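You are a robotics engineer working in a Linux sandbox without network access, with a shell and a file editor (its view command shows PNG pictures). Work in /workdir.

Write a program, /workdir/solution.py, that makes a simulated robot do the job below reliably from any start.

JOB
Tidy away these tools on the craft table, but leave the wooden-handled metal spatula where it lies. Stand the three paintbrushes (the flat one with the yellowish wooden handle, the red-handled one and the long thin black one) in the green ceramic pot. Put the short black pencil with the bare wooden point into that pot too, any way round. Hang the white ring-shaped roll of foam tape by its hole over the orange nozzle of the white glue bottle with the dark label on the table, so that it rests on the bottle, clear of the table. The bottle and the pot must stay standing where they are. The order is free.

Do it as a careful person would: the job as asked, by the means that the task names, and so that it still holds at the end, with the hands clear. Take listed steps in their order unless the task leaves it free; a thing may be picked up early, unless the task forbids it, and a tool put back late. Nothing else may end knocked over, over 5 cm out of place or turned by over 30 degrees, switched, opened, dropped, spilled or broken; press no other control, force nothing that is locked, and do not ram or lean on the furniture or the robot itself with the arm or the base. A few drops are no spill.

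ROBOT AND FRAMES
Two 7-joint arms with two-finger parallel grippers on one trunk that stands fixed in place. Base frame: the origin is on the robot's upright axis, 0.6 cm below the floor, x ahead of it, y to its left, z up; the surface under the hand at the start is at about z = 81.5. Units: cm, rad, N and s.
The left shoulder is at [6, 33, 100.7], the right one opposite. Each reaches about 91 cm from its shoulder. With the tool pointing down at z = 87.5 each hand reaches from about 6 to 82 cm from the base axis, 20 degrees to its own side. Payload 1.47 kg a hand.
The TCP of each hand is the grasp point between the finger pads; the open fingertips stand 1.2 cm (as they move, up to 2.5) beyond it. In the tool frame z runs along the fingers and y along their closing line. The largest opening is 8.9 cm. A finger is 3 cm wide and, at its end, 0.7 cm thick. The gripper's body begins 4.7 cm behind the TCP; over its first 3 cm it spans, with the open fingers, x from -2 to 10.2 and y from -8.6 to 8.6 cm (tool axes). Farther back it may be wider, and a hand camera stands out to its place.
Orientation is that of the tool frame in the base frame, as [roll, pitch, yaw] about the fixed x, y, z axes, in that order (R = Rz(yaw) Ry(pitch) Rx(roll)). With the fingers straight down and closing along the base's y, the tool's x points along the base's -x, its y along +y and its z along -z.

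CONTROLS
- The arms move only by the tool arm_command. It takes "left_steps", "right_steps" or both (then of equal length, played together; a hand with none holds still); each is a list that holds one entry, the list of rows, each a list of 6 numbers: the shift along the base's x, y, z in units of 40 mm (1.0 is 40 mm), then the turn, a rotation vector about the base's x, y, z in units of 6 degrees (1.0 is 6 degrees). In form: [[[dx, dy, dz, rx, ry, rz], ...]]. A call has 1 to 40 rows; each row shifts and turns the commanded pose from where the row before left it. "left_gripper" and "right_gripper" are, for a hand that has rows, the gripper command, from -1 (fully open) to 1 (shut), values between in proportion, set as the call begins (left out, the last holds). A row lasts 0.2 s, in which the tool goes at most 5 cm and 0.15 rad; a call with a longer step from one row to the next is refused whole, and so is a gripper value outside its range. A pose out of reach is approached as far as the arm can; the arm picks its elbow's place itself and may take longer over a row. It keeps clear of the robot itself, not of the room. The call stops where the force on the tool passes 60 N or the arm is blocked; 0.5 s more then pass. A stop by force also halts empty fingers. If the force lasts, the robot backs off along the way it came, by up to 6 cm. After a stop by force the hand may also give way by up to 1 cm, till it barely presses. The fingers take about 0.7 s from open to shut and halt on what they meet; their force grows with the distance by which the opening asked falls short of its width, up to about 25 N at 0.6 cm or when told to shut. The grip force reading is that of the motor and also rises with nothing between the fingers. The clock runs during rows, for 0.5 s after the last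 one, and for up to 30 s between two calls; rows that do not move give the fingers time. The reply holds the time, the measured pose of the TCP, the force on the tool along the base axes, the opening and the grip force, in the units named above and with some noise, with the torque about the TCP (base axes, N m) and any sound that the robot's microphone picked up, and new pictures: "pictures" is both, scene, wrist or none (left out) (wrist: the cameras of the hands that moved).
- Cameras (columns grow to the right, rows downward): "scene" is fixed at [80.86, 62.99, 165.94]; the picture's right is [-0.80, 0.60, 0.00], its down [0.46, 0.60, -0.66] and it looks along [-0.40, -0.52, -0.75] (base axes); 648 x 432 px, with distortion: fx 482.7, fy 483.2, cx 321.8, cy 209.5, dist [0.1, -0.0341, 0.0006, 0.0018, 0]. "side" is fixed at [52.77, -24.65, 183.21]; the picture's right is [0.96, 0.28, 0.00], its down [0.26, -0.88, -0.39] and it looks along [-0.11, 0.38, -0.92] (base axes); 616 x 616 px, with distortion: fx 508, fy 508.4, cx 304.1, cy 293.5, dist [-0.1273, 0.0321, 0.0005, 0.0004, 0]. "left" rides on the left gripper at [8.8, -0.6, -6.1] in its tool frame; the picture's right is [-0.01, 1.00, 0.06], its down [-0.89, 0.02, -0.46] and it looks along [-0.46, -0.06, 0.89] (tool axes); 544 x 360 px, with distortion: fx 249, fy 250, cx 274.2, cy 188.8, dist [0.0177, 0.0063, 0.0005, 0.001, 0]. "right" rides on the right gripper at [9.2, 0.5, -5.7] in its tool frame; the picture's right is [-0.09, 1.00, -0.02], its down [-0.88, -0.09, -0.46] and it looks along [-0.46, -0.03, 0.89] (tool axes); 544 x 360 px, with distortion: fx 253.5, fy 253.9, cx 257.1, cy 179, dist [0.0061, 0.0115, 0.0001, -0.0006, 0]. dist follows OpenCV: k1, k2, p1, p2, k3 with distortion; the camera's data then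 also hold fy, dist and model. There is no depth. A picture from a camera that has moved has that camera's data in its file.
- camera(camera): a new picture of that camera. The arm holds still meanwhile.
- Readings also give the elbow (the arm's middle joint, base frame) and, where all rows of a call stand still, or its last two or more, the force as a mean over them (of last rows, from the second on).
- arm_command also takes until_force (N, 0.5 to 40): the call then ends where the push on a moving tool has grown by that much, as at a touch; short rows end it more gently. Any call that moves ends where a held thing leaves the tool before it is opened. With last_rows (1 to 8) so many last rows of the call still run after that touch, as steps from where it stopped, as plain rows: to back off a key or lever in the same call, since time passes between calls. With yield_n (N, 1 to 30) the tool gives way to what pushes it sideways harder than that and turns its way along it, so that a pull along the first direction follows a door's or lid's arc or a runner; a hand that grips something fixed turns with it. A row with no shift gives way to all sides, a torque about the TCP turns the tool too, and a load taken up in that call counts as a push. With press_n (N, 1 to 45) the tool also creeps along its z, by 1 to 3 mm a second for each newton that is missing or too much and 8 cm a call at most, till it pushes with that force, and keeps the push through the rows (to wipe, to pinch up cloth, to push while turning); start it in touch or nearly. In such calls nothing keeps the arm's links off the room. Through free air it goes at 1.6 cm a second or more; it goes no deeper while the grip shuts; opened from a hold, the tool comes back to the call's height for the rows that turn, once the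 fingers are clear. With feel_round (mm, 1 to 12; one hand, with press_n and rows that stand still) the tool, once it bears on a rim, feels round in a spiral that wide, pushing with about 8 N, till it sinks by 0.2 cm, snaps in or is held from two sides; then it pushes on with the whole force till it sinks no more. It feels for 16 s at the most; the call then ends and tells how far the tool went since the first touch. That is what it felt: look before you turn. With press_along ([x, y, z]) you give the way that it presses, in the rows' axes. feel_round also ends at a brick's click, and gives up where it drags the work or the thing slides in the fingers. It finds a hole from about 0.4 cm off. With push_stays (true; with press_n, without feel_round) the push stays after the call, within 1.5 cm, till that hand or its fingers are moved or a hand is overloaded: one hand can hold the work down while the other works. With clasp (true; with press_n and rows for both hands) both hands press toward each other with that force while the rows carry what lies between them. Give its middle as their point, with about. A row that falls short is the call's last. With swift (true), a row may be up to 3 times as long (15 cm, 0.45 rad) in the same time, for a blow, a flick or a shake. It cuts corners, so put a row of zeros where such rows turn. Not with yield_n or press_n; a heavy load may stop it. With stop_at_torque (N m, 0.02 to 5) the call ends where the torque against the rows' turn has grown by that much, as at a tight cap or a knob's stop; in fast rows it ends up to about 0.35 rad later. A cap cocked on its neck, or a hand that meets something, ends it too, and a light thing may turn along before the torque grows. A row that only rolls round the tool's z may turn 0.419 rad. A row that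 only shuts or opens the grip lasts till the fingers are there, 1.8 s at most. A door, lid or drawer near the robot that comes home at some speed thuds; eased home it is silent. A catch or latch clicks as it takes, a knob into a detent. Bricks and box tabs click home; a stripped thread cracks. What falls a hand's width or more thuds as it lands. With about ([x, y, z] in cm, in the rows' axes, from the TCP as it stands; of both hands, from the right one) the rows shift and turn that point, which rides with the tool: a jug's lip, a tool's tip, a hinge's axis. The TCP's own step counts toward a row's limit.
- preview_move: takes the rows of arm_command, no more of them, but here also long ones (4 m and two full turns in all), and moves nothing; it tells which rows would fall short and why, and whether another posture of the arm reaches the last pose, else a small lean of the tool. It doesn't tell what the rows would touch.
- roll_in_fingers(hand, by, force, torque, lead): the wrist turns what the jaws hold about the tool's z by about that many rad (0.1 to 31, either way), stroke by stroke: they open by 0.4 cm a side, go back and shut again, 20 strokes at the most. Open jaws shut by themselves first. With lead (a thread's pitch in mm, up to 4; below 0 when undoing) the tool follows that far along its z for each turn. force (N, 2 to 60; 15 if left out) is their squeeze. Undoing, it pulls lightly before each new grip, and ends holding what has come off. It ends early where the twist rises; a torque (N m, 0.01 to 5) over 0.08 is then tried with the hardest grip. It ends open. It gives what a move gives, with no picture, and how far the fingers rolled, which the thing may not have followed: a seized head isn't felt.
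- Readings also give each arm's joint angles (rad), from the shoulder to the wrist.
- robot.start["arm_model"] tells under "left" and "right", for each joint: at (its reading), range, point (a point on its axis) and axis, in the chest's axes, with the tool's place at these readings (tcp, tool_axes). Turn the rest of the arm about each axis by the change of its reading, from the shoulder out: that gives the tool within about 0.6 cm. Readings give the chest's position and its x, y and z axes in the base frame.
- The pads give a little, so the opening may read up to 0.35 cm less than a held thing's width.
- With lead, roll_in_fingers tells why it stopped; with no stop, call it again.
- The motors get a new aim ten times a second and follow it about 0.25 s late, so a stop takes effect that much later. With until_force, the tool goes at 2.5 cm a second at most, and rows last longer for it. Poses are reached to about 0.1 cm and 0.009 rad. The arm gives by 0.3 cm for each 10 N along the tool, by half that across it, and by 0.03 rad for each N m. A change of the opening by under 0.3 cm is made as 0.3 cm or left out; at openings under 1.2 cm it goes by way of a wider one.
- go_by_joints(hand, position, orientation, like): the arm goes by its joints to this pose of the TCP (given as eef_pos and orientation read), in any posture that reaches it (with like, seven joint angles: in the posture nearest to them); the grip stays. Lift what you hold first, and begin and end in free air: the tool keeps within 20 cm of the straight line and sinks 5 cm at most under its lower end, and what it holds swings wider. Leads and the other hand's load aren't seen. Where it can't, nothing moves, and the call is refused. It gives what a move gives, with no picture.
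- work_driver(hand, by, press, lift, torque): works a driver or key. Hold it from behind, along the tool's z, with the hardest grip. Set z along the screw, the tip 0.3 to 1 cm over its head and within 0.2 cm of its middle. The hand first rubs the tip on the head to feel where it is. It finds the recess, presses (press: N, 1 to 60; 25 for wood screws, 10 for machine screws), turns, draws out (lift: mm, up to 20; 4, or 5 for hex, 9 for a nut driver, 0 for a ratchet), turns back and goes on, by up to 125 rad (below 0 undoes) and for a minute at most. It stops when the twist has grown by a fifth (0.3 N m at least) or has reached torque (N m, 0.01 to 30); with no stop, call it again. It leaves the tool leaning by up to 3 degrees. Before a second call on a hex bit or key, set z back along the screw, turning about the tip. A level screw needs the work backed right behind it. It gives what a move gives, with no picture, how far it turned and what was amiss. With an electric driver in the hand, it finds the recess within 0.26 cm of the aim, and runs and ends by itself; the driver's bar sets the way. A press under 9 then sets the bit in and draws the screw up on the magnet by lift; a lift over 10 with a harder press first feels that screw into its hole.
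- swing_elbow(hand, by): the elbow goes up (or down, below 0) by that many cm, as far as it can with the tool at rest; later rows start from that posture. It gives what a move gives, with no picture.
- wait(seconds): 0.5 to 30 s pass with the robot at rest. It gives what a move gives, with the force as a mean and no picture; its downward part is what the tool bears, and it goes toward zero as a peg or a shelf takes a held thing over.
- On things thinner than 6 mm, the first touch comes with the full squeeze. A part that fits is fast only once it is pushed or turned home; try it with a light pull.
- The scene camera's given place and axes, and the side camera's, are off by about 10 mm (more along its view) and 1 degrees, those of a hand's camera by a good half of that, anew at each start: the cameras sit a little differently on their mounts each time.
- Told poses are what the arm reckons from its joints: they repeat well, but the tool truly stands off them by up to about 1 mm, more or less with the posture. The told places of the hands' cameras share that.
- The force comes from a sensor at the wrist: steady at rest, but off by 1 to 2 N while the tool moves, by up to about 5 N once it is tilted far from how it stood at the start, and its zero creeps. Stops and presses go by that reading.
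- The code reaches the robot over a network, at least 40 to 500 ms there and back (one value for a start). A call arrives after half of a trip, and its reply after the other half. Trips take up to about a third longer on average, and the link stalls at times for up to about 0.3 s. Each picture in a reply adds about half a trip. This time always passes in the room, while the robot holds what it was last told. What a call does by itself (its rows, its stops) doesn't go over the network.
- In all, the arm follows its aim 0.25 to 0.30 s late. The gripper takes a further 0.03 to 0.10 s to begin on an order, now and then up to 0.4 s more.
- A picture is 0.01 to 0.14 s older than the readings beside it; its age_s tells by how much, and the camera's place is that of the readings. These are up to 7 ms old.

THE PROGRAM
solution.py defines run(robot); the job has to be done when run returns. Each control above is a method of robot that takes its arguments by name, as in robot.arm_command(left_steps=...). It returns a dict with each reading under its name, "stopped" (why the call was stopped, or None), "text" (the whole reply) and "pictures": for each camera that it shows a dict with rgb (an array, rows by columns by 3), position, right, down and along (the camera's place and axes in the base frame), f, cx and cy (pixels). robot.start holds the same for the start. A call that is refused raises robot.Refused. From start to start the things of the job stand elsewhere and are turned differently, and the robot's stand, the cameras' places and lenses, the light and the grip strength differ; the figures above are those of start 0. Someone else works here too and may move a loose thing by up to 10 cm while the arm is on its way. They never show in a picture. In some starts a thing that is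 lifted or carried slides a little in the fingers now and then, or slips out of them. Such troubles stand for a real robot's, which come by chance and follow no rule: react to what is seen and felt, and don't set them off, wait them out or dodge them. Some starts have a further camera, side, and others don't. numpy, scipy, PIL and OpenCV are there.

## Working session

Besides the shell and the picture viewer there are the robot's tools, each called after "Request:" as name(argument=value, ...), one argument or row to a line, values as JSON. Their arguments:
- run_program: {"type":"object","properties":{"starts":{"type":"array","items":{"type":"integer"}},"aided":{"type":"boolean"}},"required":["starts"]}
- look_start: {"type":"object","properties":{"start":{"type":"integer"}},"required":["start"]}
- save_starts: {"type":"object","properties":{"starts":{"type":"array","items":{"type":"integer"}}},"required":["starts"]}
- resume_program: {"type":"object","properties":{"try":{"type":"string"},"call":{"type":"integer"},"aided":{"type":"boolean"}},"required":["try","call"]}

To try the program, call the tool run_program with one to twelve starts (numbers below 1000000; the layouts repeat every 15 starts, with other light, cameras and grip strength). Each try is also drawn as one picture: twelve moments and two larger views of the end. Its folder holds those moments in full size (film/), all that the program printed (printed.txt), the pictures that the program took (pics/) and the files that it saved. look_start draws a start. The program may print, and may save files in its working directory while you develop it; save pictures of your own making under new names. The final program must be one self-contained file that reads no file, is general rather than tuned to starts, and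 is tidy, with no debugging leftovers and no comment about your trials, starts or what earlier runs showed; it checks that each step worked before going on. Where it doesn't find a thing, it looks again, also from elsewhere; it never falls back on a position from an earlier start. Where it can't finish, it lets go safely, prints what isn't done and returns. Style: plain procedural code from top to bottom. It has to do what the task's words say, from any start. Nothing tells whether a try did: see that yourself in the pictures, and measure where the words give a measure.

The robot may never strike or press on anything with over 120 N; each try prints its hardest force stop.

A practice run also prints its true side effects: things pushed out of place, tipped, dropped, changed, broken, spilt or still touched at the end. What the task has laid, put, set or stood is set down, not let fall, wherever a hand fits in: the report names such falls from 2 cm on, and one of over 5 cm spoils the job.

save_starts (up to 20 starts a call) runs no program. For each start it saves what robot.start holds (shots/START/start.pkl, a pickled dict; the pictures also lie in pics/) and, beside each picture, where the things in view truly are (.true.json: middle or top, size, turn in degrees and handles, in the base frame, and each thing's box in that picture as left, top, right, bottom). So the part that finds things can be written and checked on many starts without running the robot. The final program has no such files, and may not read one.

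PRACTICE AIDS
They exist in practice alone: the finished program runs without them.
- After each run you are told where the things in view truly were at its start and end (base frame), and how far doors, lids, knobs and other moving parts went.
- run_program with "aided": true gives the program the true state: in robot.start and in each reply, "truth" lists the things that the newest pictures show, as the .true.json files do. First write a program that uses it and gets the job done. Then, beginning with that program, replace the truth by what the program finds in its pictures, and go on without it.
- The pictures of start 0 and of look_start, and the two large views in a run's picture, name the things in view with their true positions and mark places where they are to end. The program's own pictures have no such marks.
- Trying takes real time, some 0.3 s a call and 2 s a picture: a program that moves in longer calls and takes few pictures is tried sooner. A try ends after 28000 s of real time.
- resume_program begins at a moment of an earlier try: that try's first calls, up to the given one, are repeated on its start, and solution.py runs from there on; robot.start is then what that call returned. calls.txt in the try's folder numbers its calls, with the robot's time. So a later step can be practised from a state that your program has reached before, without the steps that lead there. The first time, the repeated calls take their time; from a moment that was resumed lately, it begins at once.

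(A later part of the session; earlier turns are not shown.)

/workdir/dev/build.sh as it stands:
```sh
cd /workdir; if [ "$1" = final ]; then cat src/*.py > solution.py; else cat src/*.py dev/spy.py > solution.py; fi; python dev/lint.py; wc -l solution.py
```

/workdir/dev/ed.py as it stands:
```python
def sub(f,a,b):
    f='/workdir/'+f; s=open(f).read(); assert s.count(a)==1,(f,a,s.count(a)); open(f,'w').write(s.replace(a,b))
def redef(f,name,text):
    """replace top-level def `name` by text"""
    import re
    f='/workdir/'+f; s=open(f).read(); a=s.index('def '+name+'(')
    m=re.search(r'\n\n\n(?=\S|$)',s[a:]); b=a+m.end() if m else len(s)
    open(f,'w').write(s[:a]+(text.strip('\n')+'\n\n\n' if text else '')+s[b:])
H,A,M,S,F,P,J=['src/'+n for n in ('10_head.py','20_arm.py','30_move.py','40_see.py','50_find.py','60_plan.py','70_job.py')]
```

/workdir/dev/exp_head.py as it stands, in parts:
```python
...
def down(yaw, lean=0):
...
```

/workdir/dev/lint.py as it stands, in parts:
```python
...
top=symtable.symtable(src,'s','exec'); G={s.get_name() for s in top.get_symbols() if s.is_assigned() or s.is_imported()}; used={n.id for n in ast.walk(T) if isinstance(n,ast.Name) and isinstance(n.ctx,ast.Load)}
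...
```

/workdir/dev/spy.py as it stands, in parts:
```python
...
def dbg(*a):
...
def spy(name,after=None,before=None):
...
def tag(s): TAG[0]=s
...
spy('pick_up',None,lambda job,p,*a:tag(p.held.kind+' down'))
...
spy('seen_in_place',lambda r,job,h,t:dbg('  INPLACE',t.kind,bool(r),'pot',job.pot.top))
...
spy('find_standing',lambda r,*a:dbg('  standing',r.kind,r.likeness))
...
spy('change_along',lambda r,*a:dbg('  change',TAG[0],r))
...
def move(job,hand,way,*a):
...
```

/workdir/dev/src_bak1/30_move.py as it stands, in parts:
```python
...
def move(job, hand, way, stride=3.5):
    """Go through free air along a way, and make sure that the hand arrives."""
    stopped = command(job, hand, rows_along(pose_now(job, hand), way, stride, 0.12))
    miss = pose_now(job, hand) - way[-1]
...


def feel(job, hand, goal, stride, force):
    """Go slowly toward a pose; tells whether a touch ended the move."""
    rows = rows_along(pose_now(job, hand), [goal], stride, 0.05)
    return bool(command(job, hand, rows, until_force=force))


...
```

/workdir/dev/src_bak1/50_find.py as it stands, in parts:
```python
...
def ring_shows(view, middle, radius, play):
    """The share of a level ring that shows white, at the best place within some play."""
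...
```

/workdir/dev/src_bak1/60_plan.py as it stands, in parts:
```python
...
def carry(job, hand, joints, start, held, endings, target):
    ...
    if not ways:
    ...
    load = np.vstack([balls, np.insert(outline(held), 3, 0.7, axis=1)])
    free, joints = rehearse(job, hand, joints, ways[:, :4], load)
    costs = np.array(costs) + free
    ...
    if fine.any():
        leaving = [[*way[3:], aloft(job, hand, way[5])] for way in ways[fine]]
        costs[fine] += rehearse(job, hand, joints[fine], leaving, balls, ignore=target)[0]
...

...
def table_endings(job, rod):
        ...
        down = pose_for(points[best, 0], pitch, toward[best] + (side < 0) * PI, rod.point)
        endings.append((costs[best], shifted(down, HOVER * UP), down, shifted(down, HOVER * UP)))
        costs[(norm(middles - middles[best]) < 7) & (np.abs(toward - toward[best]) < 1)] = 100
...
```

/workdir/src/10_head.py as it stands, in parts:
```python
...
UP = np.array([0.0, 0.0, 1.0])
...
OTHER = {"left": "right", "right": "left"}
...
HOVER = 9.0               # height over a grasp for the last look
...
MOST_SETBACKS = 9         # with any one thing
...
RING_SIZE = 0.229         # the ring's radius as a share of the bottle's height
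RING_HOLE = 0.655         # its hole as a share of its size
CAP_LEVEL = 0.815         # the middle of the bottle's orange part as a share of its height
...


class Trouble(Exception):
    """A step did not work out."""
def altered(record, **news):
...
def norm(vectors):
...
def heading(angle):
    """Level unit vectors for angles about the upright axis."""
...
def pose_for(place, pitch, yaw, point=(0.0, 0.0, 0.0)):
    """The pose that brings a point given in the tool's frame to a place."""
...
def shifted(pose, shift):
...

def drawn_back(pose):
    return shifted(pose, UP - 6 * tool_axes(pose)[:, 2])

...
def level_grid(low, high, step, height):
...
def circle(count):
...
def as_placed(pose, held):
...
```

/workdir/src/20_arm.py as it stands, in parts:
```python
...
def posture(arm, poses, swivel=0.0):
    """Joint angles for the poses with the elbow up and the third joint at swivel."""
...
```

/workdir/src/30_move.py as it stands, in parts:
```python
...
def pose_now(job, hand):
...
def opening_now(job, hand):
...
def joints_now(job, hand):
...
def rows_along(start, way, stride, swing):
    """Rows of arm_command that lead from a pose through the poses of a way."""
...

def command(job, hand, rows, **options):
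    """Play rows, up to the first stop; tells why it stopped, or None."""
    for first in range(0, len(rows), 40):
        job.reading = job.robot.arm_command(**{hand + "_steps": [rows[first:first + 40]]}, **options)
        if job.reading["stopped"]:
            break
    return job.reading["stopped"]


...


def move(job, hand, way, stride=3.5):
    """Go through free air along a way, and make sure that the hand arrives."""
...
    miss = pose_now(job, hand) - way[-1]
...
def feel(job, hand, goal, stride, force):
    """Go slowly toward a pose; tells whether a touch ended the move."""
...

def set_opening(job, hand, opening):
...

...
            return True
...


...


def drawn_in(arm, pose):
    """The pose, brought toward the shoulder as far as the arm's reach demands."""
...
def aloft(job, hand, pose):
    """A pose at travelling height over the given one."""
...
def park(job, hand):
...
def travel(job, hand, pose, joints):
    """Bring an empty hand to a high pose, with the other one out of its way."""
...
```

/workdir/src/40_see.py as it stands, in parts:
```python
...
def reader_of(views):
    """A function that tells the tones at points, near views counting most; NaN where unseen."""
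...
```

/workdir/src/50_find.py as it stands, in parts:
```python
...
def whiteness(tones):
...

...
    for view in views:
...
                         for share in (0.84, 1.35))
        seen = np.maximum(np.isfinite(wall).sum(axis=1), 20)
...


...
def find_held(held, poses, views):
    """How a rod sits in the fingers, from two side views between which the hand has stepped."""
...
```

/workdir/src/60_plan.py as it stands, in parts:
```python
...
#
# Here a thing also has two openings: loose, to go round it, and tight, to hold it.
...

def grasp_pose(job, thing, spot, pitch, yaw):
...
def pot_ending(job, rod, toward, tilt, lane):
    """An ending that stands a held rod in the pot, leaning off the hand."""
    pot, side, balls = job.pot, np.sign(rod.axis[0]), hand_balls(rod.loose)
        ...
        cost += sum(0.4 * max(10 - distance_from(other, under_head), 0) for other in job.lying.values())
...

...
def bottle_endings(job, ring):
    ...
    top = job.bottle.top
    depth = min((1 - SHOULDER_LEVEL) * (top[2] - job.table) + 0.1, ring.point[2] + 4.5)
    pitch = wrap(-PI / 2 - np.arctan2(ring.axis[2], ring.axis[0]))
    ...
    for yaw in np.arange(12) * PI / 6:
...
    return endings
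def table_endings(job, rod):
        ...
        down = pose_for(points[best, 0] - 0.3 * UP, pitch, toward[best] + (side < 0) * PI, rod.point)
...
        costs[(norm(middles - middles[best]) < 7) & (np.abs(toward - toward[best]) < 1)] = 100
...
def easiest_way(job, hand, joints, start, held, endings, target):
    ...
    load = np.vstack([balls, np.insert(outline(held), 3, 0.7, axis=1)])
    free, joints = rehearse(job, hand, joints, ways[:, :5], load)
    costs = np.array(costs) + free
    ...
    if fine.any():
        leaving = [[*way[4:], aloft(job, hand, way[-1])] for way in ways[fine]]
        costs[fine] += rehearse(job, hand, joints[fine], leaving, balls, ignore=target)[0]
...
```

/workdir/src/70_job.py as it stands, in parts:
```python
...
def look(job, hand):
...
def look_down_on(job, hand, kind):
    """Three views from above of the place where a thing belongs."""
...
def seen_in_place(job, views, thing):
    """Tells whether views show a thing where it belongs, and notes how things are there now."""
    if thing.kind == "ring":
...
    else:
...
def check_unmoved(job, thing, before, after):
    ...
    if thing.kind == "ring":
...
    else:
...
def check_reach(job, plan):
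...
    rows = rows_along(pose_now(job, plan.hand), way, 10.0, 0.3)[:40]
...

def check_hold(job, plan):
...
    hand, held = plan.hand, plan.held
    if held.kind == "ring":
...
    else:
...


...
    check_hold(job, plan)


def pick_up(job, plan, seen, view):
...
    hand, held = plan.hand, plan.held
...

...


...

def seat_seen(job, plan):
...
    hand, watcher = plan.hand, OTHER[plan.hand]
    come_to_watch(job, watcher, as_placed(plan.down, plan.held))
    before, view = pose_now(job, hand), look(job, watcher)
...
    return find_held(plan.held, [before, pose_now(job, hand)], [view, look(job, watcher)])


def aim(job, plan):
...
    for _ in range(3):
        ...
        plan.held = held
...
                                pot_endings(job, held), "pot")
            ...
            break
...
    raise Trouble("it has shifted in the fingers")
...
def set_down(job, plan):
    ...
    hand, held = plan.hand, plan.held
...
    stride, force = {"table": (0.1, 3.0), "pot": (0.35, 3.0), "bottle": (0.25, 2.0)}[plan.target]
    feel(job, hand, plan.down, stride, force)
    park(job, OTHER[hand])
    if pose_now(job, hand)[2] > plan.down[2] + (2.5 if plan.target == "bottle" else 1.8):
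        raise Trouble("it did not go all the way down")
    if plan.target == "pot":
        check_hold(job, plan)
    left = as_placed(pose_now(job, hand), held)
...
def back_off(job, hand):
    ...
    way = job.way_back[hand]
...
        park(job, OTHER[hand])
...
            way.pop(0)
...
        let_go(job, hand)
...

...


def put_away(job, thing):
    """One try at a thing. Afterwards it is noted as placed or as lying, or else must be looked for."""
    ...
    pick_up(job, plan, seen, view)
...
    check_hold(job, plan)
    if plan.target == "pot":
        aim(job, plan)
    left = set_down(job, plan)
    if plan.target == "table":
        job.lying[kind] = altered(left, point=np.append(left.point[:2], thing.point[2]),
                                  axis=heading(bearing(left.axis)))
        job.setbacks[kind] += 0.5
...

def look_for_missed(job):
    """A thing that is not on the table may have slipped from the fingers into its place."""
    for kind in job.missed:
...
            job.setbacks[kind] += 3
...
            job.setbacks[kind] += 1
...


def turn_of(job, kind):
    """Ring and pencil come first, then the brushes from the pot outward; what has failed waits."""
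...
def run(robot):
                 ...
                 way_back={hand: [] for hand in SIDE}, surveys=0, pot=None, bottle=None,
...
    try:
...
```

```bash
cd /workdir/dev && python3 - <<'E'
from ed import *
# ---- moving
redef(M,'command','''def command(job, hand, rows, **options):
    """Play rows, up to the first stop; tells why it stopped, or None."""
    for first in range(0, len(rows), 40):
        job.reading = job.robot.arm_command(**{hand + "_steps": [rows[first:first + 40]]}, **options)
        if job.reading["stopped"]:
            break
    return job.reading["stopped"]


def follow(job, hand, way, stride, swing, **options):
    """Lead the hand along a way; tells why it stopped, or None."""
    stopped = command(job, hand, rows_along(pose_now(job, hand), way, stride, swing), **options)
    if "left the tool" in str(stopped):
        raise Trouble("it slipped in the fingers")
    return stopped
''')
sub(M,'command(job, hand, rows_along(pose_now(job, hand), way, stride, 0.12))','follow(job, hand, way, stride, 0.12)')
sub(M,'''    rows = rows_along(pose_now(job, hand), [goal], stride, 0.05)
    return bool(command(job, hand, rows, until_force=force))''','''    return bool(follow(job, hand, [goal], stride, 0.05, until_force=force))''')
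sub(M,'''def drawn_in(''','''def grip_settles(job, hand):
    """Wait for the fingers to come to rest, which takes a while on a soft thing."""
    for _ in range(8):
        opening = opening_now(job, hand)
        if not command(job, hand, [[0.0] * 6] * 2) and abs(opening_now(job, hand) - opening) < 0.05:
            return True
    return False


def grips(job, hand):
    return opening_now(job, hand) > 0.25 and job.reading[hand + "_gripper_force"] > 0.8


def drawn_in(''')
# ---- plans
sub(P,'''"""An ending (cost, over, down, away) that stands''','''"""An ending that stands''')
sub(P,'''# Here a thing also has two openings: loose, to go round it, and tight, to hold it.
''','''# Here a thing also has two openings: loose, to go round it, and tight, to hold it.
# An ending is a cost and four poses: near the thing's place, over it, down in it, and away.
''')
sub(P,'''    return cost, pose_for(mouth, pitch, yaw, rod.point), down, drawn_back(down)''','''    over = pose_for(mouth, pitch, yaw, rod.point)
    return cost, shifted(over, -6.5 * heading(toward)), over, down, drawn_back(down)''')
sub(P,'''        down = pose_for(top - depth * UP, pitch, yaw, free_middle)
        endings.append((0.0, pose_for(top + 2.0 * UP, pitch, yaw, free_middle),
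                        down, drawn_back(down)))''','''        over, down = (pose_for(top + up * UP, pitch, yaw, free_middle) for up in (2.0, -depth))
        endings.append((0.0, over, over, down, drawn_back(down)))''')
sub(P,'''        endings.append((costs[best], shifted(down, HOVER * UP), down, shifted(down, HOVER * UP)))''','''        endings.append((costs[best], *(shifted(down, up * UP) for up in (HOVER, 2.0, 0.0, HOVER))))''')
sub(P,'ways[:, :4], load)','ways[:, :5], load)')
sub(P,'[[*way[3:], aloft(job, hand, way[5])]','[[*way[4:], aloft(job, hand, way[-1])]')
sub(P,'*plan.way, plan.down, plan.away =','*plan.way, plan.over, plan.down, plan.away =')
sub(H,'''def drawn_back(pose, distance=6.0):
    return shifted(pose, UP - distance *''','''def drawn_back(pose):
    return shifted(pose, UP - 6 *''')
# ---- finding
redef(F,'ring_shows','''def find_ring_near(views, ring, play):
    """The place, within some play, where the greatest share of a level ring shows white."""
    points = ring.point + play * level_grid((-1.0, -1.0), (1.1, 1.1), 0.125, 0.0).reshape(-1, 3)
    middles, shares = points[:, None] + 0.6 * UP, []
    for view in views:
        wall, outside = (whiteness(reader_of([view])(middles + share * ring.radius * circle(48)))
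                         for share in (0.84, 1.35))
        seen = np.maximum(np.isfinite(wall).sum(axis=1), 20)
        shares.append(np.sum((wall > 0.3) & ~(outside > wall), axis=1) / seen)
    share = np.min(shares, axis=0)
    return altered(ring, point=points[share > share.max() - 0.05].mean(axis=0), likeness=share.max())
''')
# ---- job
sub(J,'''        middle = job.bottle.top - 0.35 * (job.bottle.top[2] - job.table) * UP
        shown = min(ring_shows(view, middle, thing.radius, 1.0) for view in views)
        seen = {"ring": altered(thing, point=middle, axis=UP)} if shown > 0.8 else {}''','''        shoulders = np.append(job.bottle.top[:2], job.table + SHOULDER_LEVEL * (job.bottle.top[2] - job.table))
        ring = find_ring_near(views, altered(thing, point=shoulders, axis=UP), 1.0)
        seen = {"ring": ring} if ring.likeness > 0.8 else {}''')
sub(H,'''RING_HOLE = 0.655         # its hole as a share of its size
''','''SHOULDER_LEVEL = 0.615    # where the ring rests on the bottle, likewise
''')
sub(H,'''CAP_LEVEL =''','''RING_HOLE = 0.655         # its hole as a share of its size
CAP_LEVEL =''')
sub(P,'min(0.39 * (top[2] - job.table), ring.point[2] + 4.5)','min((1 - SHOULDER_LEVEL) * (top[2] - job.table) + 0.1, ring.point[2] + 4.5)')
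sub(J,'ring_shows(after, thing.point + 0.6 * UP, thing.radius, 0.3) < 0.65','find_ring_near([after], thing, 0.3).likeness < 0.85')
sub(J,'[plan.grasp, *plan.way, plan.down,','[plan.grasp, *plan.way, plan.over, plan.down,')
redef(J,'check_hold','''def check_hold(job, plan):
    """Make sure that the fingers grip the thing: a rod by the opening, the ring by sight."""
    hand, held = plan.hand, plan.held
    if held.kind == "ring":
        fits = find_ring_near([look(job, hand)], as_placed(pose_now(job, hand), held), 0.6).likeness > 0.7
    else:
        fits = 0.5 * held.width < opening_now(job, hand) < held.width + 0.35
    if not (fits and grips(job, hand)):
        raise Trouble("it is not well in the fingers")


def take_hold(job, plan):
    job.way_back[plan.hand] = [pose_now(job, plan.hand)]
    set_opening(job, plan.hand, plan.held.tight)
    if not grip_settles(job, plan.hand):
        raise Trouble("the grip does not settle")
    check_hold(job, plan)
''')
sub(J,'''    plan.grasp = pose_now(job, hand)
    job.way_back[hand] = [plan.grasp]
    set_opening(job, hand, held.tight)
    check_hold(job, plan)
''','''    take_hold(job, plan)
''')
sub(J,'round the thing, shut them and lift it.','round the thing, and shut them.')
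redef(J,'carry','''def carry(job, hand, way):
    """Go along a way with a thing in the hand, and keep in mind the way back."""
    for pose in way:
        if norm(pose - job.way_back[hand][0]) > 0.01:
            move(job, hand, [pose], 3.0)
            job.way_back[hand].insert(0, pose)
''')
redef(J,'seat_seen','''def seat_seen(job, plan):
    """The rod beside the pot as it sits in the fingers, seen from the side by the other hand."""
    hand, watcher = plan.hand, OTHER[plan.hand]
    come_to_watch(job, watcher, as_placed(plan.down, plan.held))
    before, view = pose_now(job, hand), look(job, watcher)
    move(job, hand, [0.63 * plan.way[-1] + 0.37 * plan.over])
    return find_held(plan.held, [before, pose_now(job, hand)], [view, look(job, watcher)])
''')
sub(J,'set it over the pot as it truly sits','aim it at the pot as it truly sits')
sub(J,'''        *plan.way, plan.down, plan.away = way
        carry(job, plan)''','''        *plan.way, plan.over, plan.down, plan.away = way
        park(job, OTHER[plan.hand])
        carry(job, plan.hand, plan.way)''')
sub(J,'joints_now(job, plan.hand), plan.way[-1], held,','joints_now(job, plan.hand), pose_now(job, plan.hand), held,')
sub(J,'''    if plan.target == "table":
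        move(job, hand, [shifted(plan.down, 2 * UP)], 2.5)
''','''    carry(job, hand, [plan.over])
''')
sub(J,'''    if way and opening_now(job, hand) > 0.25:''','''    if way and (not grip_settles(job, hand) or grips(job, hand)):''')
sub(J,'''command(job, hand, rows_along(pose_now(job, hand), way[:-1] + [shifted(way[-1], 4 * UP)], 2.5, 0.1))
            feel(job, hand, way[-1], 0.15, 4.0)''','''while len(way) > 1:
                follow(job, hand, way[:1], 2.5, 0.1)
                way.pop(0)
        if pose_now(job, hand)[2] > way[0][2] + 4:
            follow(job, hand, [shifted(way[0], 4 * UP)], 2.5, 0.1)
        feel(job, hand, way[0], 0.15, 4.0)''')
sub(J,'''        if len(way) > 1:
            park(job, OTHER[hand])
            while len(way) > 1:
                follow(job, hand, way[:1], 2.5, 0.1)
                way.pop(0)
''','''        park(job, OTHER[hand])
        while len(way) > 1:
            follow(job, hand, way[:1], 2.5, 0.1)
            way.pop(0)
''')
sub(J,'''    job.taken[kind] = job.lying.pop(kind)
    carry(job, plan)
''','''    del job.lying[kind]
    job.last_plans[kind] = plan
    carry(job, plan.hand, plan.way)
    check_hold(job, plan)
''')
sub(J,'taken={}','last_plans={}')
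redef(J,'look_for_missed','')
sub(J,'''def put_away(''','''def reseat_ring(job, plan, ring):
    """Take up the ring where it has fallen onto the bottle, and set it down square."""
    hand, high = plan.hand, aloft(job, plan.hand, plan.over)
    grasp = pose_for(ring.point, *plan.down[4:], plan.held.point)
    travel(job, hand, high, posture(job.arms[hand], high[None])[0])
    set_opening(job, hand, plan.held.loose + 1.0)
    move(job, hand, [plan.over, shifted(grasp, 3 * UP)])
    feel(job, hand, grasp, 0.25, 2.0)
    take_hold(job, plan)
    check_placed(job, hand, set_down(job, altered(plan, over=shifted(plan.down, 2 * UP))))


def put_away(''')
sub(J,'''def turn_of(''','''def look_for_missed(job):
    """A thing that is not on the table may have slipped from the fingers into its place."""
    for kind in job.missed:
        plan = job.last_plans.get(kind)
        if not plan or not seen_in_place(job, look_down_on(job, plan.hand, kind), plan.held):
            job.setbacks[kind] += 3
        elif kind == "ring" and job.setbacks[kind] < MOST_SETBACKS:
            job.setbacks[kind] += 1
            reseat_ring(job, plan, job.placed.pop(kind))


def turn_of(''')
sub(J,'''    hand = hand or ("left" if top[1] > 0 else "right")
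''','')
s=open('spy.py').read()
s=s.replace("spy('ring_shows',lambda r,*a:dbg('  ring_shows',TAG[0],r))","spy('find_ring_near',lambda r,*a:dbg('  ring_shows',TAG[0],r.likeness,r.point))")
s=s.replace("spy('carry',None,lambda job,p,*a:tag(p.held.kind+' over'))","spy('take_hold',lambda r,job,p:tag(p.held.kind+' over'))\nspy('reseat_ring',None,lambda *a:(tag('ring reseat'),dbg('RESEAT Setback')))")
open('spy.py','w').write(s)
E
cd .. && sh dev/build.sh && sed -n '/^def back_off/,/^def reseat/p' src/70_job.py
cd dev; (python3 sim.py 0 15 > out/simA.txt 2>&1 &) ; python3 sim.py 15 30 > out/simB.txt 2>&1; sleep 20; cat out/simA.txt out/simB.txt | grep -cv FAIL; grep -E "FAIL|Error|!" out/sim[AB].txt
```

```text
1583 solution.py
def back_off(job, hand):
    """Lay whatever the hand may hold back where it was taken, and lift the hand clear."""
    way = job.way_back[hand]
    if way and (not grip_settles(job, hand) or grips(job, hand)):
        park(job, OTHER[hand])
        while len(way) > 1:
            follow(job, hand, way[:1], 2.5, 0.1)
            way.pop(0)
        if pose_now(job, hand)[2] > way[0][2] + 4:
            follow(job, hand, [shifted(way[0], 4 * UP)], 2.5, 0.1)
        feel(job, hand, way[0], 0.15, 4.0)
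        let_go(job, hand)
    job.way_back[hand] = []
    pose = pose_now(job, hand)
    if job.pot and norm(pose[:3] - job.pot.top) < 7.0:
        move(job, hand, [drawn_back(pose)], 2.0)
    elif pose[2] < job.table + HOVER:
        move(job, hand, [shifted(pose, HOVER * UP)], 2.5)
    rise(job, hand)


def reseat_ring(job, plan, ring):
30
```

```bash
cd /workdir && wc -l src/*.py solution.py && cat src/70_job.py
```

```text
   176 src/10_head.py
   182 src/20_arm.py
   131 src/30_move.py
   141 src/40_see.py
   302 src/50_find.py
   224 src/60_plan.py
   355 src/70_job.py
  1583 solution.py
  3094 total
# ---------------------------------------------------------------- looking

def look(job, hand):
    return make_view(job, hand, job.robot.camera(camera=hand)["pictures"][hand])


def look_from(job, hand, poses):
    travel(job, hand, poses[0], posture(job.arms[hand], poses[0][None])[0])
    views = [look(job, hand)]
    for pose in poses[1:]:
        move(job, hand, [pose])
        views.append(look(job, hand))
    return views


def survey_poses(job, hand):
    """The poses for a look over the table, a little different each time."""
    shift = 3.5 * heading(2.4 * job.surveys) * min(job.surveys, 1) + job.table * UP
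    return [drawn_in(job.arms[hand], pose_for(shift + [x, y * SIDE[hand], z], pitch, yaw * SIDE[hand]))
            for x, y, z, pitch, yaw in SURVEY]


def survey(job):
    """Look over the whole table with both hands, and note where everything is."""
    if not job.surveys:
        calibrate(job, look_from(job, "left", survey_poses(job, "left")[:3]))
    views = [view for hand in SIDE for view in look_from(job, hand, survey_poses(job, hand))]
    if not job.surveys:
        calibrate(job, views)
        balance(job, views)
    job.surveys += 1
    clear_views = [without(view, brush_solids(job)) for view in views]
    job.pot = find_pot(job, clear_views) or job.pot
    job.bottle = find_bottle(job, clear_views) or job.bottle
    if not (job.pot and job.bottle):
        raise Trouble("the pot or the bottle was not found")
    chart = table_map(job, views, *WORKSPACE)
    job.lying = {}
    for kind in reversed(NAMES):
        least = (0.65 if kind in ("ring", "pencil") else 0.52) - 0.13 * (kind in job.missed)
        thing = find_lying(job, chart, kind, least)
        if thing:
            job.lying[kind] = thing
            job.placed.pop(kind, None)
    job.missed = [kind for kind in NAMES if kind not in job.lying and kind not in job.placed]
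    job.maps = map_clutter(job, chart)


def look_down_on(job, hand, kind):
    """Three views from above of the place where a thing belongs."""
    top = (job.bottle if kind == "ring" else job.pot).top
    places = [[top[0] + ahead, top[1] + aside * SIDE[hand], job.table + 42]
              for ahead, aside in ((0, 6), (0, -6), (-9, 0))]
    return look_from(job, hand, [drawn_in(job.arms[hand], pose_for(place, CAMERA_DOWN, 0.0, CAMERA_PLACE))
                                 for place in places])


def seen_in_place(job, views, thing):
    """Tells whether views show a thing where it belongs, and notes how things are there now."""
    if thing.kind == "ring":
        shoulders = np.append(job.bottle.top[:2], job.table + SHOULDER_LEVEL * (job.bottle.top[2] - job.table))
        ring = find_ring_near(views, altered(thing, point=shoulders, axis=UP), 1.0)
        seen = {"ring": ring} if ring.likeness > 0.8 else {}
    else:
        pot = fit_pot(job, views, job.pot.top, [job.pot.top[2] - job.table])
        if pot.likeness > 0.45:
            job.pot.top[:2] = pot.top[:2]
        rods = [find_standing(job, views, rod) for rod in [thing] + standing_brushes(job)]
        seen = {rod.kind: rod for rod in rods if rod.likeness > (0.22 if rod.kind == "pencil" else 0.34)}
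    job.placed.update(seen)
    return thing.kind in seen


def check_placed(job, hand, thing):
    """A thing let go in its place may be hidden there, but must not be lying beside it."""
    views = look_down_on(job, hand, thing.kind)
    if seen_in_place(job, views, thing):
        return
    if find_lying(job, table_map(job, views, thing.point - 25, thing.point + 25), thing.kind, 0.6):
        raise Trouble("it did not stay in its place")
    job.placed[thing.kind] = thing
    if thing.kind != "ring":
        thing.axis = unit(job.pot.top + job.pot.inner * heading(bearing(thing.axis)) - thing.point)


# ---------------------------------------------------------------- handling

def come_over(job, plan):
    """Hover over the grasp with open fingers; gives the thing as now seen, and the last view."""
    expected = as_placed(plan.grasp, plan.held)
    travel(job, plan.hand, plan.top, plan.top_joints)
    set_opening(job, plan.hand, plan.held.loose)
    views = [look(job, plan.hand)]
    move(job, plan.hand, [plan.high, plan.hover])
    views.append(look(job, plan.hand))
    middle = outline(expected).mean(axis=0)
    chart = table_map(job, views, middle - 20, middle + 20, 0.65 if expected.kind == "ring" else 0.42)
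    return find_lying(job, chart, expected.kind, 0.55, expected), views[-1]


def corrected_grasp(plan, seen):
    """The planned grasp, carried along to where the thing is seen."""
    expected = as_placed(plan.grasp, plan.held)
    turn = 0.0 if seen.kind == "ring" else wrap(bearing(seen.axis) - bearing(expected.axis))
    return pose_for(seen.point, plan.grasp[4], plan.grasp[5] + turn, plan.held.point)


def check_unmoved(job, thing, before, after):
    """Compare the views from over the thing and from the table, unless that has misled at this place."""
    if thing.kind in job.doubted and displacement(thing, job.doubted.pop(thing.kind)) < 1.0:
        return
    if thing.kind == "ring":
        moved = find_ring_near([after], thing, 0.3).likeness < 0.85
    else:
        moved = change_along(thing, before, after) > 2.8
    if moved:
        job.doubted[thing.kind] = thing
        raise Trouble("it seems to have moved")


def check_reach(job, plan):
    way = [plan.grasp, *plan.way, plan.over, plan.down, plan.away, aloft(job, plan.hand, plan.away)]
    rows = rows_along(pose_now(job, plan.hand), way, 10.0, 0.3)[:40]
    if "fall short" in job.robot.preview_move(**{plan.hand + "_steps": [rows]})["text"]:
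        raise Trouble("the arm cannot follow the planned way")


def check_hold(job, plan):
    """Make sure that the fingers grip the thing: a rod by the opening, the ring by sight."""
    hand, held = plan.hand, plan.held
    if held.kind == "ring":
        fits = find_ring_near([look(job, hand)], as_placed(pose_now(job, hand), held), 0.6).likeness > 0.7
    else:
        fits = 0.5 * held.width < opening_now(job, hand) < held.width + 0.35
    if not (fits and grips(job, hand)):
        raise Trouble("it is not well in the fingers")


def take_hold(job, plan):
    job.way_back[plan.hand] = [pose_now(job, plan.hand)]
    set_opening(job, plan.hand, plan.held.tight)
    if not grip_settles(job, plan.hand):
        raise Trouble("the grip does not settle")
    check_hold(job, plan)


def pick_up(job, plan, seen, view):
    """Lower the fingertips to the table round the thing, and shut them."""
    hand, held = plan.hand, plan.held
    reach_less = (finger_end(held.tight) - finger_end(held.loose)) * tool_axes(plan.grasp)[:, 2]
    touch = shifted(plan.grasp, reach_less)
    move(job, hand, [shifted(touch, (CLUTTER_HEIGHT + 0.5) * UP)], 2.5)
    if not feel(job, hand, shifted(touch, 0.7 * UP), 0.35, 4.0):
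        feel(job, hand, shifted(touch, -0.5 * UP), 0.08, 3.0)
    if pose_now(job, hand)[2] > touch[2] + 0.45:
        raise Trouble("a finger met something above the table")
    check_unmoved(job, seen, view, look(job, hand))
    if norm(reach_less) > 0.1:
        move(job, hand, [shifted(pose_now(job, hand), 0.1 * UP - reach_less)])
    take_hold(job, plan)


def carry(job, hand, way):
    """Go along a way with a thing in the hand, and keep in mind the way back."""
    for pose in way:
        if norm(pose - job.way_back[hand][0]) > 0.01:
            move(job, hand, [pose], 3.0)
            job.way_back[hand].insert(0, pose)


def come_to_watch(job, hand, rod):
    if opening_now(job, hand) < FULL_OPENING - 0.5:
        set_opening(job, hand, FULL_OPENING)
    for post, joints in side_posts(job, hand, bearing(rod.axis), joints_now(job, OTHER[hand])):
        with suppress(job.robot.Refused):
            return jump(job, hand, post, joints)
    raise Trouble("the other hand gets no view of it")


def seat_seen(job, plan):
    """The rod beside the pot as it sits in the fingers, seen from the side by the other hand."""
    hand, watcher = plan.hand, OTHER[plan.hand]
    come_to_watch(job, watcher, as_placed(plan.down, plan.held))
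    before, view = pose_now(job, hand), look(job, watcher)
    move(job, hand, [0.63 * plan.way[-1] + 0.37 * plan.over])
    return find_held(plan.held, [before, pose_now(job, hand)], [view, look(job, watcher)])


def aim(job, plan):
    """A rod may have slid or swung in the fingers: aim it at the pot as it truly sits."""
    for _ in range(3):
        held = seat_seen(job, plan)
        if held.likeness < 0.2:
            raise Trouble("it cannot be made out in the fingers")
        slide = held.point - plan.held.point
        if norm(slide) < 1.1 and norm(np.cross(slide, held.axis)) < 0.7:
            return
        plan.held = held
        cost, way = easiest_way(job, plan.hand, joints_now(job, plan.hand), pose_now(job, plan.hand), held,
                                pot_endings(job, held), "pot")
        if not np.isfinite(cost):
            break
        *plan.way, plan.over, plan.down, plan.away = way
        park(job, OTHER[plan.hand])
        carry(job, plan.hand, plan.way)
    raise Trouble("it has shifted in the fingers")


def let_go(job, hand):
    job.way_back[hand] = []
    set_opening(job, hand, 1.15 * opening_now(job, hand) + 0.95)


def set_down(job, plan):
    """Lower the thing until it rests, let go and draw back; gives the thing as it was left."""
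    hand, held = plan.hand, plan.held
    carry(job, hand, [plan.over])
    stride, force = {"table": (0.1, 3.0), "pot": (0.35, 3.0), "bottle": (0.25, 2.0)}[plan.target]
    feel(job, hand, plan.down, stride, force)
    park(job, OTHER[hand])
    if pose_now(job, hand)[2] > plan.down[2] + (2.5 if plan.target == "bottle" else 1.8):
        raise Trouble("it did not go all the way down")
    if plan.target == "pot":
        check_hold(job, plan)
    left = as_placed(pose_now(job, hand), held)
    let_go(job, hand)
    move(job, hand, [plan.away], 2.0)
    rise(job, hand)
    return left


def back_off(job, hand):
    """Lay whatever the hand may hold back where it was taken, and lift the hand clear."""
    way = job.way_back[hand]
    if way and (not grip_settles(job, hand) or grips(job, hand)):
        park(job, OTHER[hand])
        while len(way) > 1:
            follow(job, hand, way[:1], 2.5, 0.1)
            way.pop(0)
        if pose_now(job, hand)[2] > way[0][2] + 4:
            follow(job, hand, [shifted(way[0], 4 * UP)], 2.5, 0.1)
        feel(job, hand, way[0], 0.15, 4.0)
        let_go(job, hand)
    job.way_back[hand] = []
    pose = pose_now(job, hand)
    if job.pot and norm(pose[:3] - job.pot.top) < 7.0:
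        move(job, hand, [drawn_back(pose)], 2.0)
    elif pose[2] < job.table + HOVER:
        move(job, hand, [shifted(pose, HOVER * UP)], 2.5)
    rise(job, hand)


def reseat_ring(job, plan, ring):
    """Take up the ring where it has fallen onto the bottle, and set it down square."""
    hand, high = plan.hand, aloft(job, plan.hand, plan.over)
    grasp = pose_for(ring.point, *plan.down[4:], plan.held.point)
    travel(job, hand, high, posture(job.arms[hand], high[None])[0])
    set_opening(job, hand, plan.held.loose + 1.0)
    move(job, hand, [plan.over, shifted(grasp, 3 * UP)])
    feel(job, hand, grasp, 0.25, 2.0)
    take_hold(job, plan)
    check_placed(job, hand, set_down(job, altered(plan, over=shifted(plan.down, 2 * UP))))


def put_away(job, thing):
    """One try at a thing. Afterwards it is noted as placed or as lying, or else must be looked for."""
    kind = thing.kind
    job.least_room = 0.5 - 0.12 * job.setbacks[kind]
    plan = ring_plan(job, thing) if kind == "ring" else rod_plan(job, thing)
    if not plan:
        job.lying[kind] = thing
        job.setbacks[kind] += 2
        raise Trouble("no hand has room to take it")
    job.tried_grasps.append(plan.grasp)
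    seen, view = come_over(job, plan)
    if not seen:
        raise Trouble("it is no longer where it was")
    job.lying[kind] = seen
    if displacement(seen, thing) > 1.2:
        return
    plan.grasp = corrected_grasp(plan, seen)
    check_reach(job, plan)
    pick_up(job, plan, seen, view)
    del job.lying[kind]
    job.last_plans[kind] = plan
    carry(job, plan.hand, plan.way)
    check_hold(job, plan)
    if plan.target == "pot":
        aim(job, plan)
    left = set_down(job, plan)
    if plan.target == "table":
        job.lying[kind] = altered(left, point=np.append(left.point[:2], thing.point[2]),
                                  axis=heading(bearing(left.axis)))
        job.setbacks[kind] += 0.5
    else:
        check_placed(job, plan.hand, left)


# ---------------------------------------------------------------- the job

def look_for_missed(job):
    """A thing that is not on the table may have slipped from the fingers into its place."""
    for kind in job.missed:
        plan = job.last_plans.get(kind)
        if not plan or not seen_in_place(job, look_down_on(job, plan.hand, kind), plan.held):
            job.setbacks[kind] += 3
        elif kind == "ring" and job.setbacks[kind] < MOST_SETBACKS:
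            job.setbacks[kind] += 1
            reseat_ring(job, plan, job.placed.pop(kind))


def turn_of(job, kind):
    """Ring and pencil come first, then the brushes from the pot outward; what has failed waits."""
    is_brush = kind in job.lying and kind not in ("ring", "pencil")
    return job.setbacks[kind] // 4, norm(outline(job.lying[kind])[7] - job.pot.top) if is_brush else 0.0


def tidy(job):
    """Work until a last look over the table shows nothing more that can be done."""
    surveyed = False
    for _ in range(MOST_TRIES):
        waiting = [kind for kind in NAMES if kind not in job.placed and job.setbacks[kind] < MOST_SETBACKS]
        if surveyed and not waiting:
            return
        kind = min(waiting, key=lambda kind: turn_of(job, kind), default=None)
        surveyed = not waiting or any(kind not in job.lying for kind in waiting)
        try:
            for hand in SIDE:
                back_off(job, hand)
            if surveyed:
                survey(job)
                look_for_missed(job)
            else:
                put_away(job, job.lying.pop(kind))
        except (Trouble, job.robot.Refused) as trouble:
            print(f"Setback with {'the look over the table' if surveyed else NAMES[kind]}: {trouble}.")
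            job.setbacks[kind] += 1


def run(robot):
    start = robot.start
    job = Record(robot=robot, reading=start, arms={hand: arm_model(start, hand) for hand in SIDE},
                 table=min(start[hand + "_eef_pos"][2] for hand in SIDE) - TRAVEL_HEIGHT,
                 mounts={hand: np.zeros(6) for hand in SIDE}, table_tones=dict.fromkeys(SIDE, 0),
                 way_back={hand: [] for hand in SIDE}, surveys=0, pot=None, bottle=None,
                 lying={}, placed={}, last_plans={}, doubted={}, missed=[], tried_grasps=[], setbacks=Counter())
    try:
        tidy(job)
        for hand in SIDE:
            back_off(job, hand)
            park(job, hand)
    except (Trouble, robot.Refused) as trouble:
        print(f"Cannot go on: {trouble}.")
    undone = [name for kind, name in NAMES.items() if kind not in job.placed]
    print("Not put away: " + ", ".join(undone) + "." if undone else "All is put away.")
```

```bash
cd /workdir && cat src/10_head.py src/30_move.py
```

```text
"""Tidy the craft table: pencil and brushes into the pot, tape ring onto the glue bottle.

Lengths are in cm, angles in rad, all in the base frame. A pose is
[x, y, z, roll, pitch, yaw]: at zero roll and pitch the fingers point down, yaw is the side
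on which the hand's camera sits, and a pitch below zero points the fingers toward that side.
"""
import itertools
from collections import Counter
from contextlib import suppress
from types import SimpleNamespace as Record

import cv2
import numpy as np
from scipy import ndimage
from scipy.optimize import least_squares, minimize
from scipy.spatial.transform import Rotation

PI = np.pi
UP = np.array([0.0, 0.0, 1.0])
SIDE = {"left": 1, "right": -1}
OTHER = {"left": "right", "right": "left"}
FINGERS_DOWN = Rotation.from_rotvec([PI, 0.0, 0.0])

FULL_OPENING = 8.89
FINGER_HALF_WIDTH = 1.5
CAMERA_PLACE = (9.0, 0.0, -6.0)
CAMERA_DOWN = -0.47       # pitch at which a hand's camera looks straight down
TRAVEL_HEIGHT = 32.0      # an empty hand travels this high over the table
CLUTTER_HEIGHT = 3.5      # room to leave over other things that lie about
HOVER = 9.0               # height over a grasp for the last look
WORKSPACE = (20.0, -55.0), (94.0, 58.0)
MOST_TRIES = 80
MOST_SETBACKS = 9         # with any one thing

# From where the left hand looks over the table (x, y, height, pitch, yaw), the high views first.
SURVEY = [(40, 44, 35, -0.47, 0.0), (58, 40, 33, -0.47, 0.0), (46, 26, 35, -0.47, 0.0),
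          (38, 8, 25, -0.47, -0.9), (54, 6, 25, -0.47, 0.0), (72, 8, 25, -0.55, 0.0),
          (62, 30, 25, -0.47, 0.0), (56, 16, 25, 0.1, 0.0), (42, 28, 25, -0.47, 1.57)]

NAMES = {"ring": "the foam tape", "pencil": "the pencil", "fine": "the thin black brush",
         "flat": "the flat brush", "red": "the red brush"}

# Tints against the blue-grey table top, as logs of red over green and of green over blue.
BLACK, STEEL, WHITE, BARE_WOOD = (0.03, 0.065), (0.035, 0.08), (0.03, 0.12), (0.08, 0.16)
YELLOW, RED, BROWN = (0.18, 0.42), (0.54, 0.06), (0.18, 0.21)
ORANGE, BEIGE, GREEN = (0.24, 0.5), (0.08, 0.19), (-0.16, 0.21)
UNSEEN = 0.15             # likeness of what cannot be made out

# Lengths of the rods as multiples of the pot's height; their parts as (from, to, width, tone)
# and their yellowest spot, in shares of the length from the end that goes into the pot.
RODS = {
    "pencil": Record(length=0.956, width=0.7, spot=0.12, parts=[
        (0.04, 0.18, 0.6, BARE_WOOD), (0.18, 0.6, 0.7, BLACK), (0.6, 1.0, 0.7, BLACK)]),
    "fine": Record(length=1.894, width=0.6, spot=0.945, parts=[
        (0.0, 0.4, 0.5, BLACK), (0.4, 0.775, 0.6, BLACK),
        (0.775, 0.9, 0.5, STEEL), (0.9, 1.0, 0.6, BROWN)]),
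    "flat": Record(length=2.0, width=0.9, spot=0.95, parts=[
        (0.0, 0.4, 0.8, YELLOW), (0.4, 0.78, 0.9, YELLOW),
        (0.79, 0.89, 0.9, STEEL), (0.9, 1.0, 1.4, ORANGE)]),
    "red": Record(length=1.786, width=1.1, spot=0.92, parts=[
        (0.0, 0.34, 0.95, RED), (0.34, 0.68, 1.1, RED),
        (0.69, 0.82, 0.9, STEEL), (0.84, 1.0, 1.9, BEIGE)]),
}
POT_SIZE = 0.379          # the pot's radius as a share of its height
RING_SIZE = 0.229         # the ring's radius as a share of the bottle's height
RING_HOLE = 0.655         # its hole as a share of its size
CAP_LEVEL = 0.815         # the middle of the bottle's orange part as a share of its height
SHOULDER_LEVEL = 0.615    # where the ring rests on the bottle, likewise


class Trouble(Exception):
    """A step did not work out."""


def altered(record, **news):
    return Record(**{**vars(record), **news})


# ---------------------------------------------------------------- geometry
#
# A thing has a kind, a point and an axis. For a brush or the pencil (a rod) the point is the
# end that goes down into the pot; for the ring it is the middle of its lower face.

def wrap(angle):
    return (angle + PI) % (2 * PI) - PI


def norm(vectors):
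    return np.sqrt(np.sum(np.square(vectors), axis=-1))


def unit(vectors):
    return vectors / np.maximum(norm(vectors), 1e-9)[..., None]


def heading(angle):
    """Level unit vectors for angles about the upright axis."""
    return np.stack([np.cos(angle), np.sin(angle), np.zeros_like(angle)], axis=-1)


def bearing(vectors):
    return np.arctan2(vectors[..., 1], vectors[..., 0])


def attitude(poses):
    return Rotation.from_euler("yxz", poses[..., [4, 3, 5]]) * FINGERS_DOWN


def tool_axes(poses):
    return attitude(poses).as_matrix()


def pose_for(place, pitch, yaw, point=(0.0, 0.0, 0.0)):
    """The pose that brings a point given in the tool's frame to a place."""
    pose = np.array([0.0, 0.0, 0.0, 0.0, pitch, yaw])
    pose[:3] = place - tool_axes(pose) @ point
    return pose


def shifted(pose, shift):
    return np.concatenate([pose[:3] + shift, pose[3:]])


def drawn_back(pose):
    return shifted(pose, UP - 6 * tool_axes(pose)[:, 2])


def in_tool(pose, points):
    return (points - pose[:3]) @ tool_axes(pose)


def in_base(pose, points):
    return pose[:3] + points @ tool_axes(pose).T


def segment_distance(points, start, end):
    way = end - start
    share = np.clip((points - start) @ way / (way @ way), 0.0, 1.0)
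    return norm(points - start - share[..., None] * way)


def level_grid(low, high, step, height):
    x, y = np.mgrid[low[0]:high[0]:step, low[1]:high[1]:step]
    return np.dstack([x, y, np.full_like(x, height)])


def circle(count):
    return heading(np.arange(count) * 2 * PI / count)


def as_held(pose, thing):
    return altered(thing, point=in_tool(pose, thing.point), axis=thing.axis @ tool_axes(pose))


def as_placed(pose, held):
    return altered(held, point=in_base(pose, held.point), axis=tool_axes(pose) @ held.axis)


def outline(thing):
    """Points along a rod or round the wall of the ring."""
    if thing.kind != "ring":
        return thing.point + np.linspace(0.4, thing.length - 0.4, 13)[:, None] * thing.axis
    tip = Rotation.align_vectors([thing.axis], [UP])[0]
    return thing.point + tip.apply(circle(14) * thing.radius * (1 + RING_HOLE) / 2 + 0.4 * UP)


def distance_from(thing, points):
    if thing.kind == "ring":
        return norm(points - thing.point) - thing.radius
    return segment_distance(points, thing.point, thing.point + thing.length * thing.axis) - thing.width / 2


def displacement(thing, other):
    return norm(outline(thing) - outline(other)).max()


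# ---------------------------------------------------------------- moving

def pose_now(job, hand):
    turn = Rotation.from_euler("xyz", job.reading[hand + "_orientation"]) * FINGERS_DOWN
    return np.append(job.reading[hand + "_eef_pos"], turn.as_euler("yxz")[[1, 0, 2]])


def opening_now(job, hand):
    return job.reading[hand + "_grip_width"]


def joints_now(job, hand):
    return np.array(job.reading[hand + "_joint angles"])


def rows_along(start, way, stride, swing):
    """Rows of arm_command that lead from a pose through the poses of a way."""
    poses = [start]
    for goal in way:
        change = goal - poses[-1]
        change[5] = wrap(change[5])
        count = max(1, int(np.ceil(max(norm(change[:3]) / stride, norm(change[3:]) / swing))))
        poses.extend(np.linspace(poses[-1], poses[-1] + change, count + 1)[1:])
    poses = np.array(poses)
    turns = attitude(poses)
    return np.hstack([np.diff(poses[:, :3], axis=0) / 4,
                      (turns[1:] * turns[:-1].inv()).as_rotvec(degrees=True) / 6]).tolist()


def command(job, hand, rows, **options):
    """Play rows, up to the first stop; tells why it stopped, or None."""
    for first in range(0, len(rows), 40):
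        job.reading = job.robot.arm_command(**{hand + "_steps": [rows[first:first + 40]]}, **options)
        if job.reading["stopped"]:
            break
    return job.reading["stopped"]


def follow(job, hand, way, stride, swing, **options):
    """Lead the hand along a way; tells why it stopped, or None."""
    stopped = command(job, hand, rows_along(pose_now(job, hand), way, stride, swing), **options)
    if "left the tool" in str(stopped):
        raise Trouble("it slipped in the fingers")
    return stopped


def move(job, hand, way, stride=3.5):
    """Go through free air along a way, and make sure that the hand arrives."""
    stopped = follow(job, hand, way, stride, 0.12)
    miss = pose_now(job, hand) - way[-1]
    if stopped or norm(miss[:3]) > 0.6 or norm(wrap(miss[3:])) > 0.06:
        raise Trouble(f"the {hand} hand stopped on its way ({stopped or 'out of reach'})")


def feel(job, hand, goal, stride, force):
    """Go slowly toward a pose; tells whether a touch ended the move."""
    return bool(follow(job, hand, [goal], stride, 0.05, until_force=force))


def set_opening(job, hand, opening):
    grip = np.clip(1 - 2 * opening / FULL_OPENING, -1.0, 1.0)
    command(job, hand, [[0.0] * 6] * 6, **{hand + "_gripper": float(grip)})


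def grip_settles(job, hand):
    """Wait for the fingers to come to rest, which takes a while on a soft thing."""
    for _ in range(8):
        opening = opening_now(job, hand)
        if not command(job, hand, [[0.0] * 6] * 2) and abs(opening_now(job, hand) - opening) < 0.05:
            return True
    return False


def grips(job, hand):
    return opening_now(job, hand) > 0.25 and job.reading[hand + "_gripper_force"] > 0.8


def drawn_in(arm, pose):
    """The pose, brought toward the shoulder as far as the arm's reach demands."""
    fingers = tool_axes(pose)[:, 2]
    for _ in range(40):
        stretch = pose[:3] - 24.7 * fingers - arm.points[0]
        wrist = stretch - 7.6 * unit(stretch - (stretch @ fingers) * fingers)
        if norm(wrist) < 61.0:
            break
        pose = shifted(pose, -max(0.5, norm(wrist) - 61.0) * heading(bearing(wrist)))
    return pose


def aloft(job, hand, pose):
    """A pose at travelling height over the given one."""
    high = shifted(pose, max(0.0, job.table + TRAVEL_HEIGHT - pose[2]) * UP)
    high[4] = np.clip(high[4], -0.6, 0.6)
    return drawn_in(job.arms[hand], high)


def rise(job, hand):
    pose = pose_now(job, hand)
    if pose[2] < job.table + TRAVEL_HEIGHT - 2.5:
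        move(job, hand, [aloft(job, hand, pose)])


def jump(job, hand, pose, joints):
    """Change to a pose and a posture, high over the table."""
    job.reading = job.robot.go_by_joints(hand=hand, position=pose[:3].tolist(), like=joints.tolist(),
                                         orientation=attitude(pose).as_euler("xyz").tolist())
    if norm(pose_now(job, hand)[:3] - pose[:3]) > 1.0:
        raise Trouble(f"the {hand} arm did not change its posture ({job.reading['stopped']})")


def park(job, hand):
    place = np.array([32.0, 48.0 * SIDE[hand], job.table + TRAVEL_HEIGHT + 3])
    if norm(pose_now(job, hand)[:2] - place[:2]) > 2.0:
        rise(job, hand)
        pose = pose_for(place, CAMERA_DOWN / 2, 0.4 * SIDE[hand])
        jump(job, hand, pose, posture(job.arms[hand], pose[None])[0])


def travel(job, hand, pose, joints):
    """Bring an empty hand to a high pose, with the other one out of its way."""
    park(job, OTHER[hand])
    rise(job, hand)
    try:
        jump(job, hand, pose, joints)
    except job.robot.Refused:
        place = np.array([46.0, 20.0 * SIDE[hand], job.table + TRAVEL_HEIGHT + 3])
        between = pose_for(place, 0.0, 0.0)
        jump(job, hand, between, posture(job.arms[hand], between[None])[0])
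        jump(job, hand, pose, joints)
```

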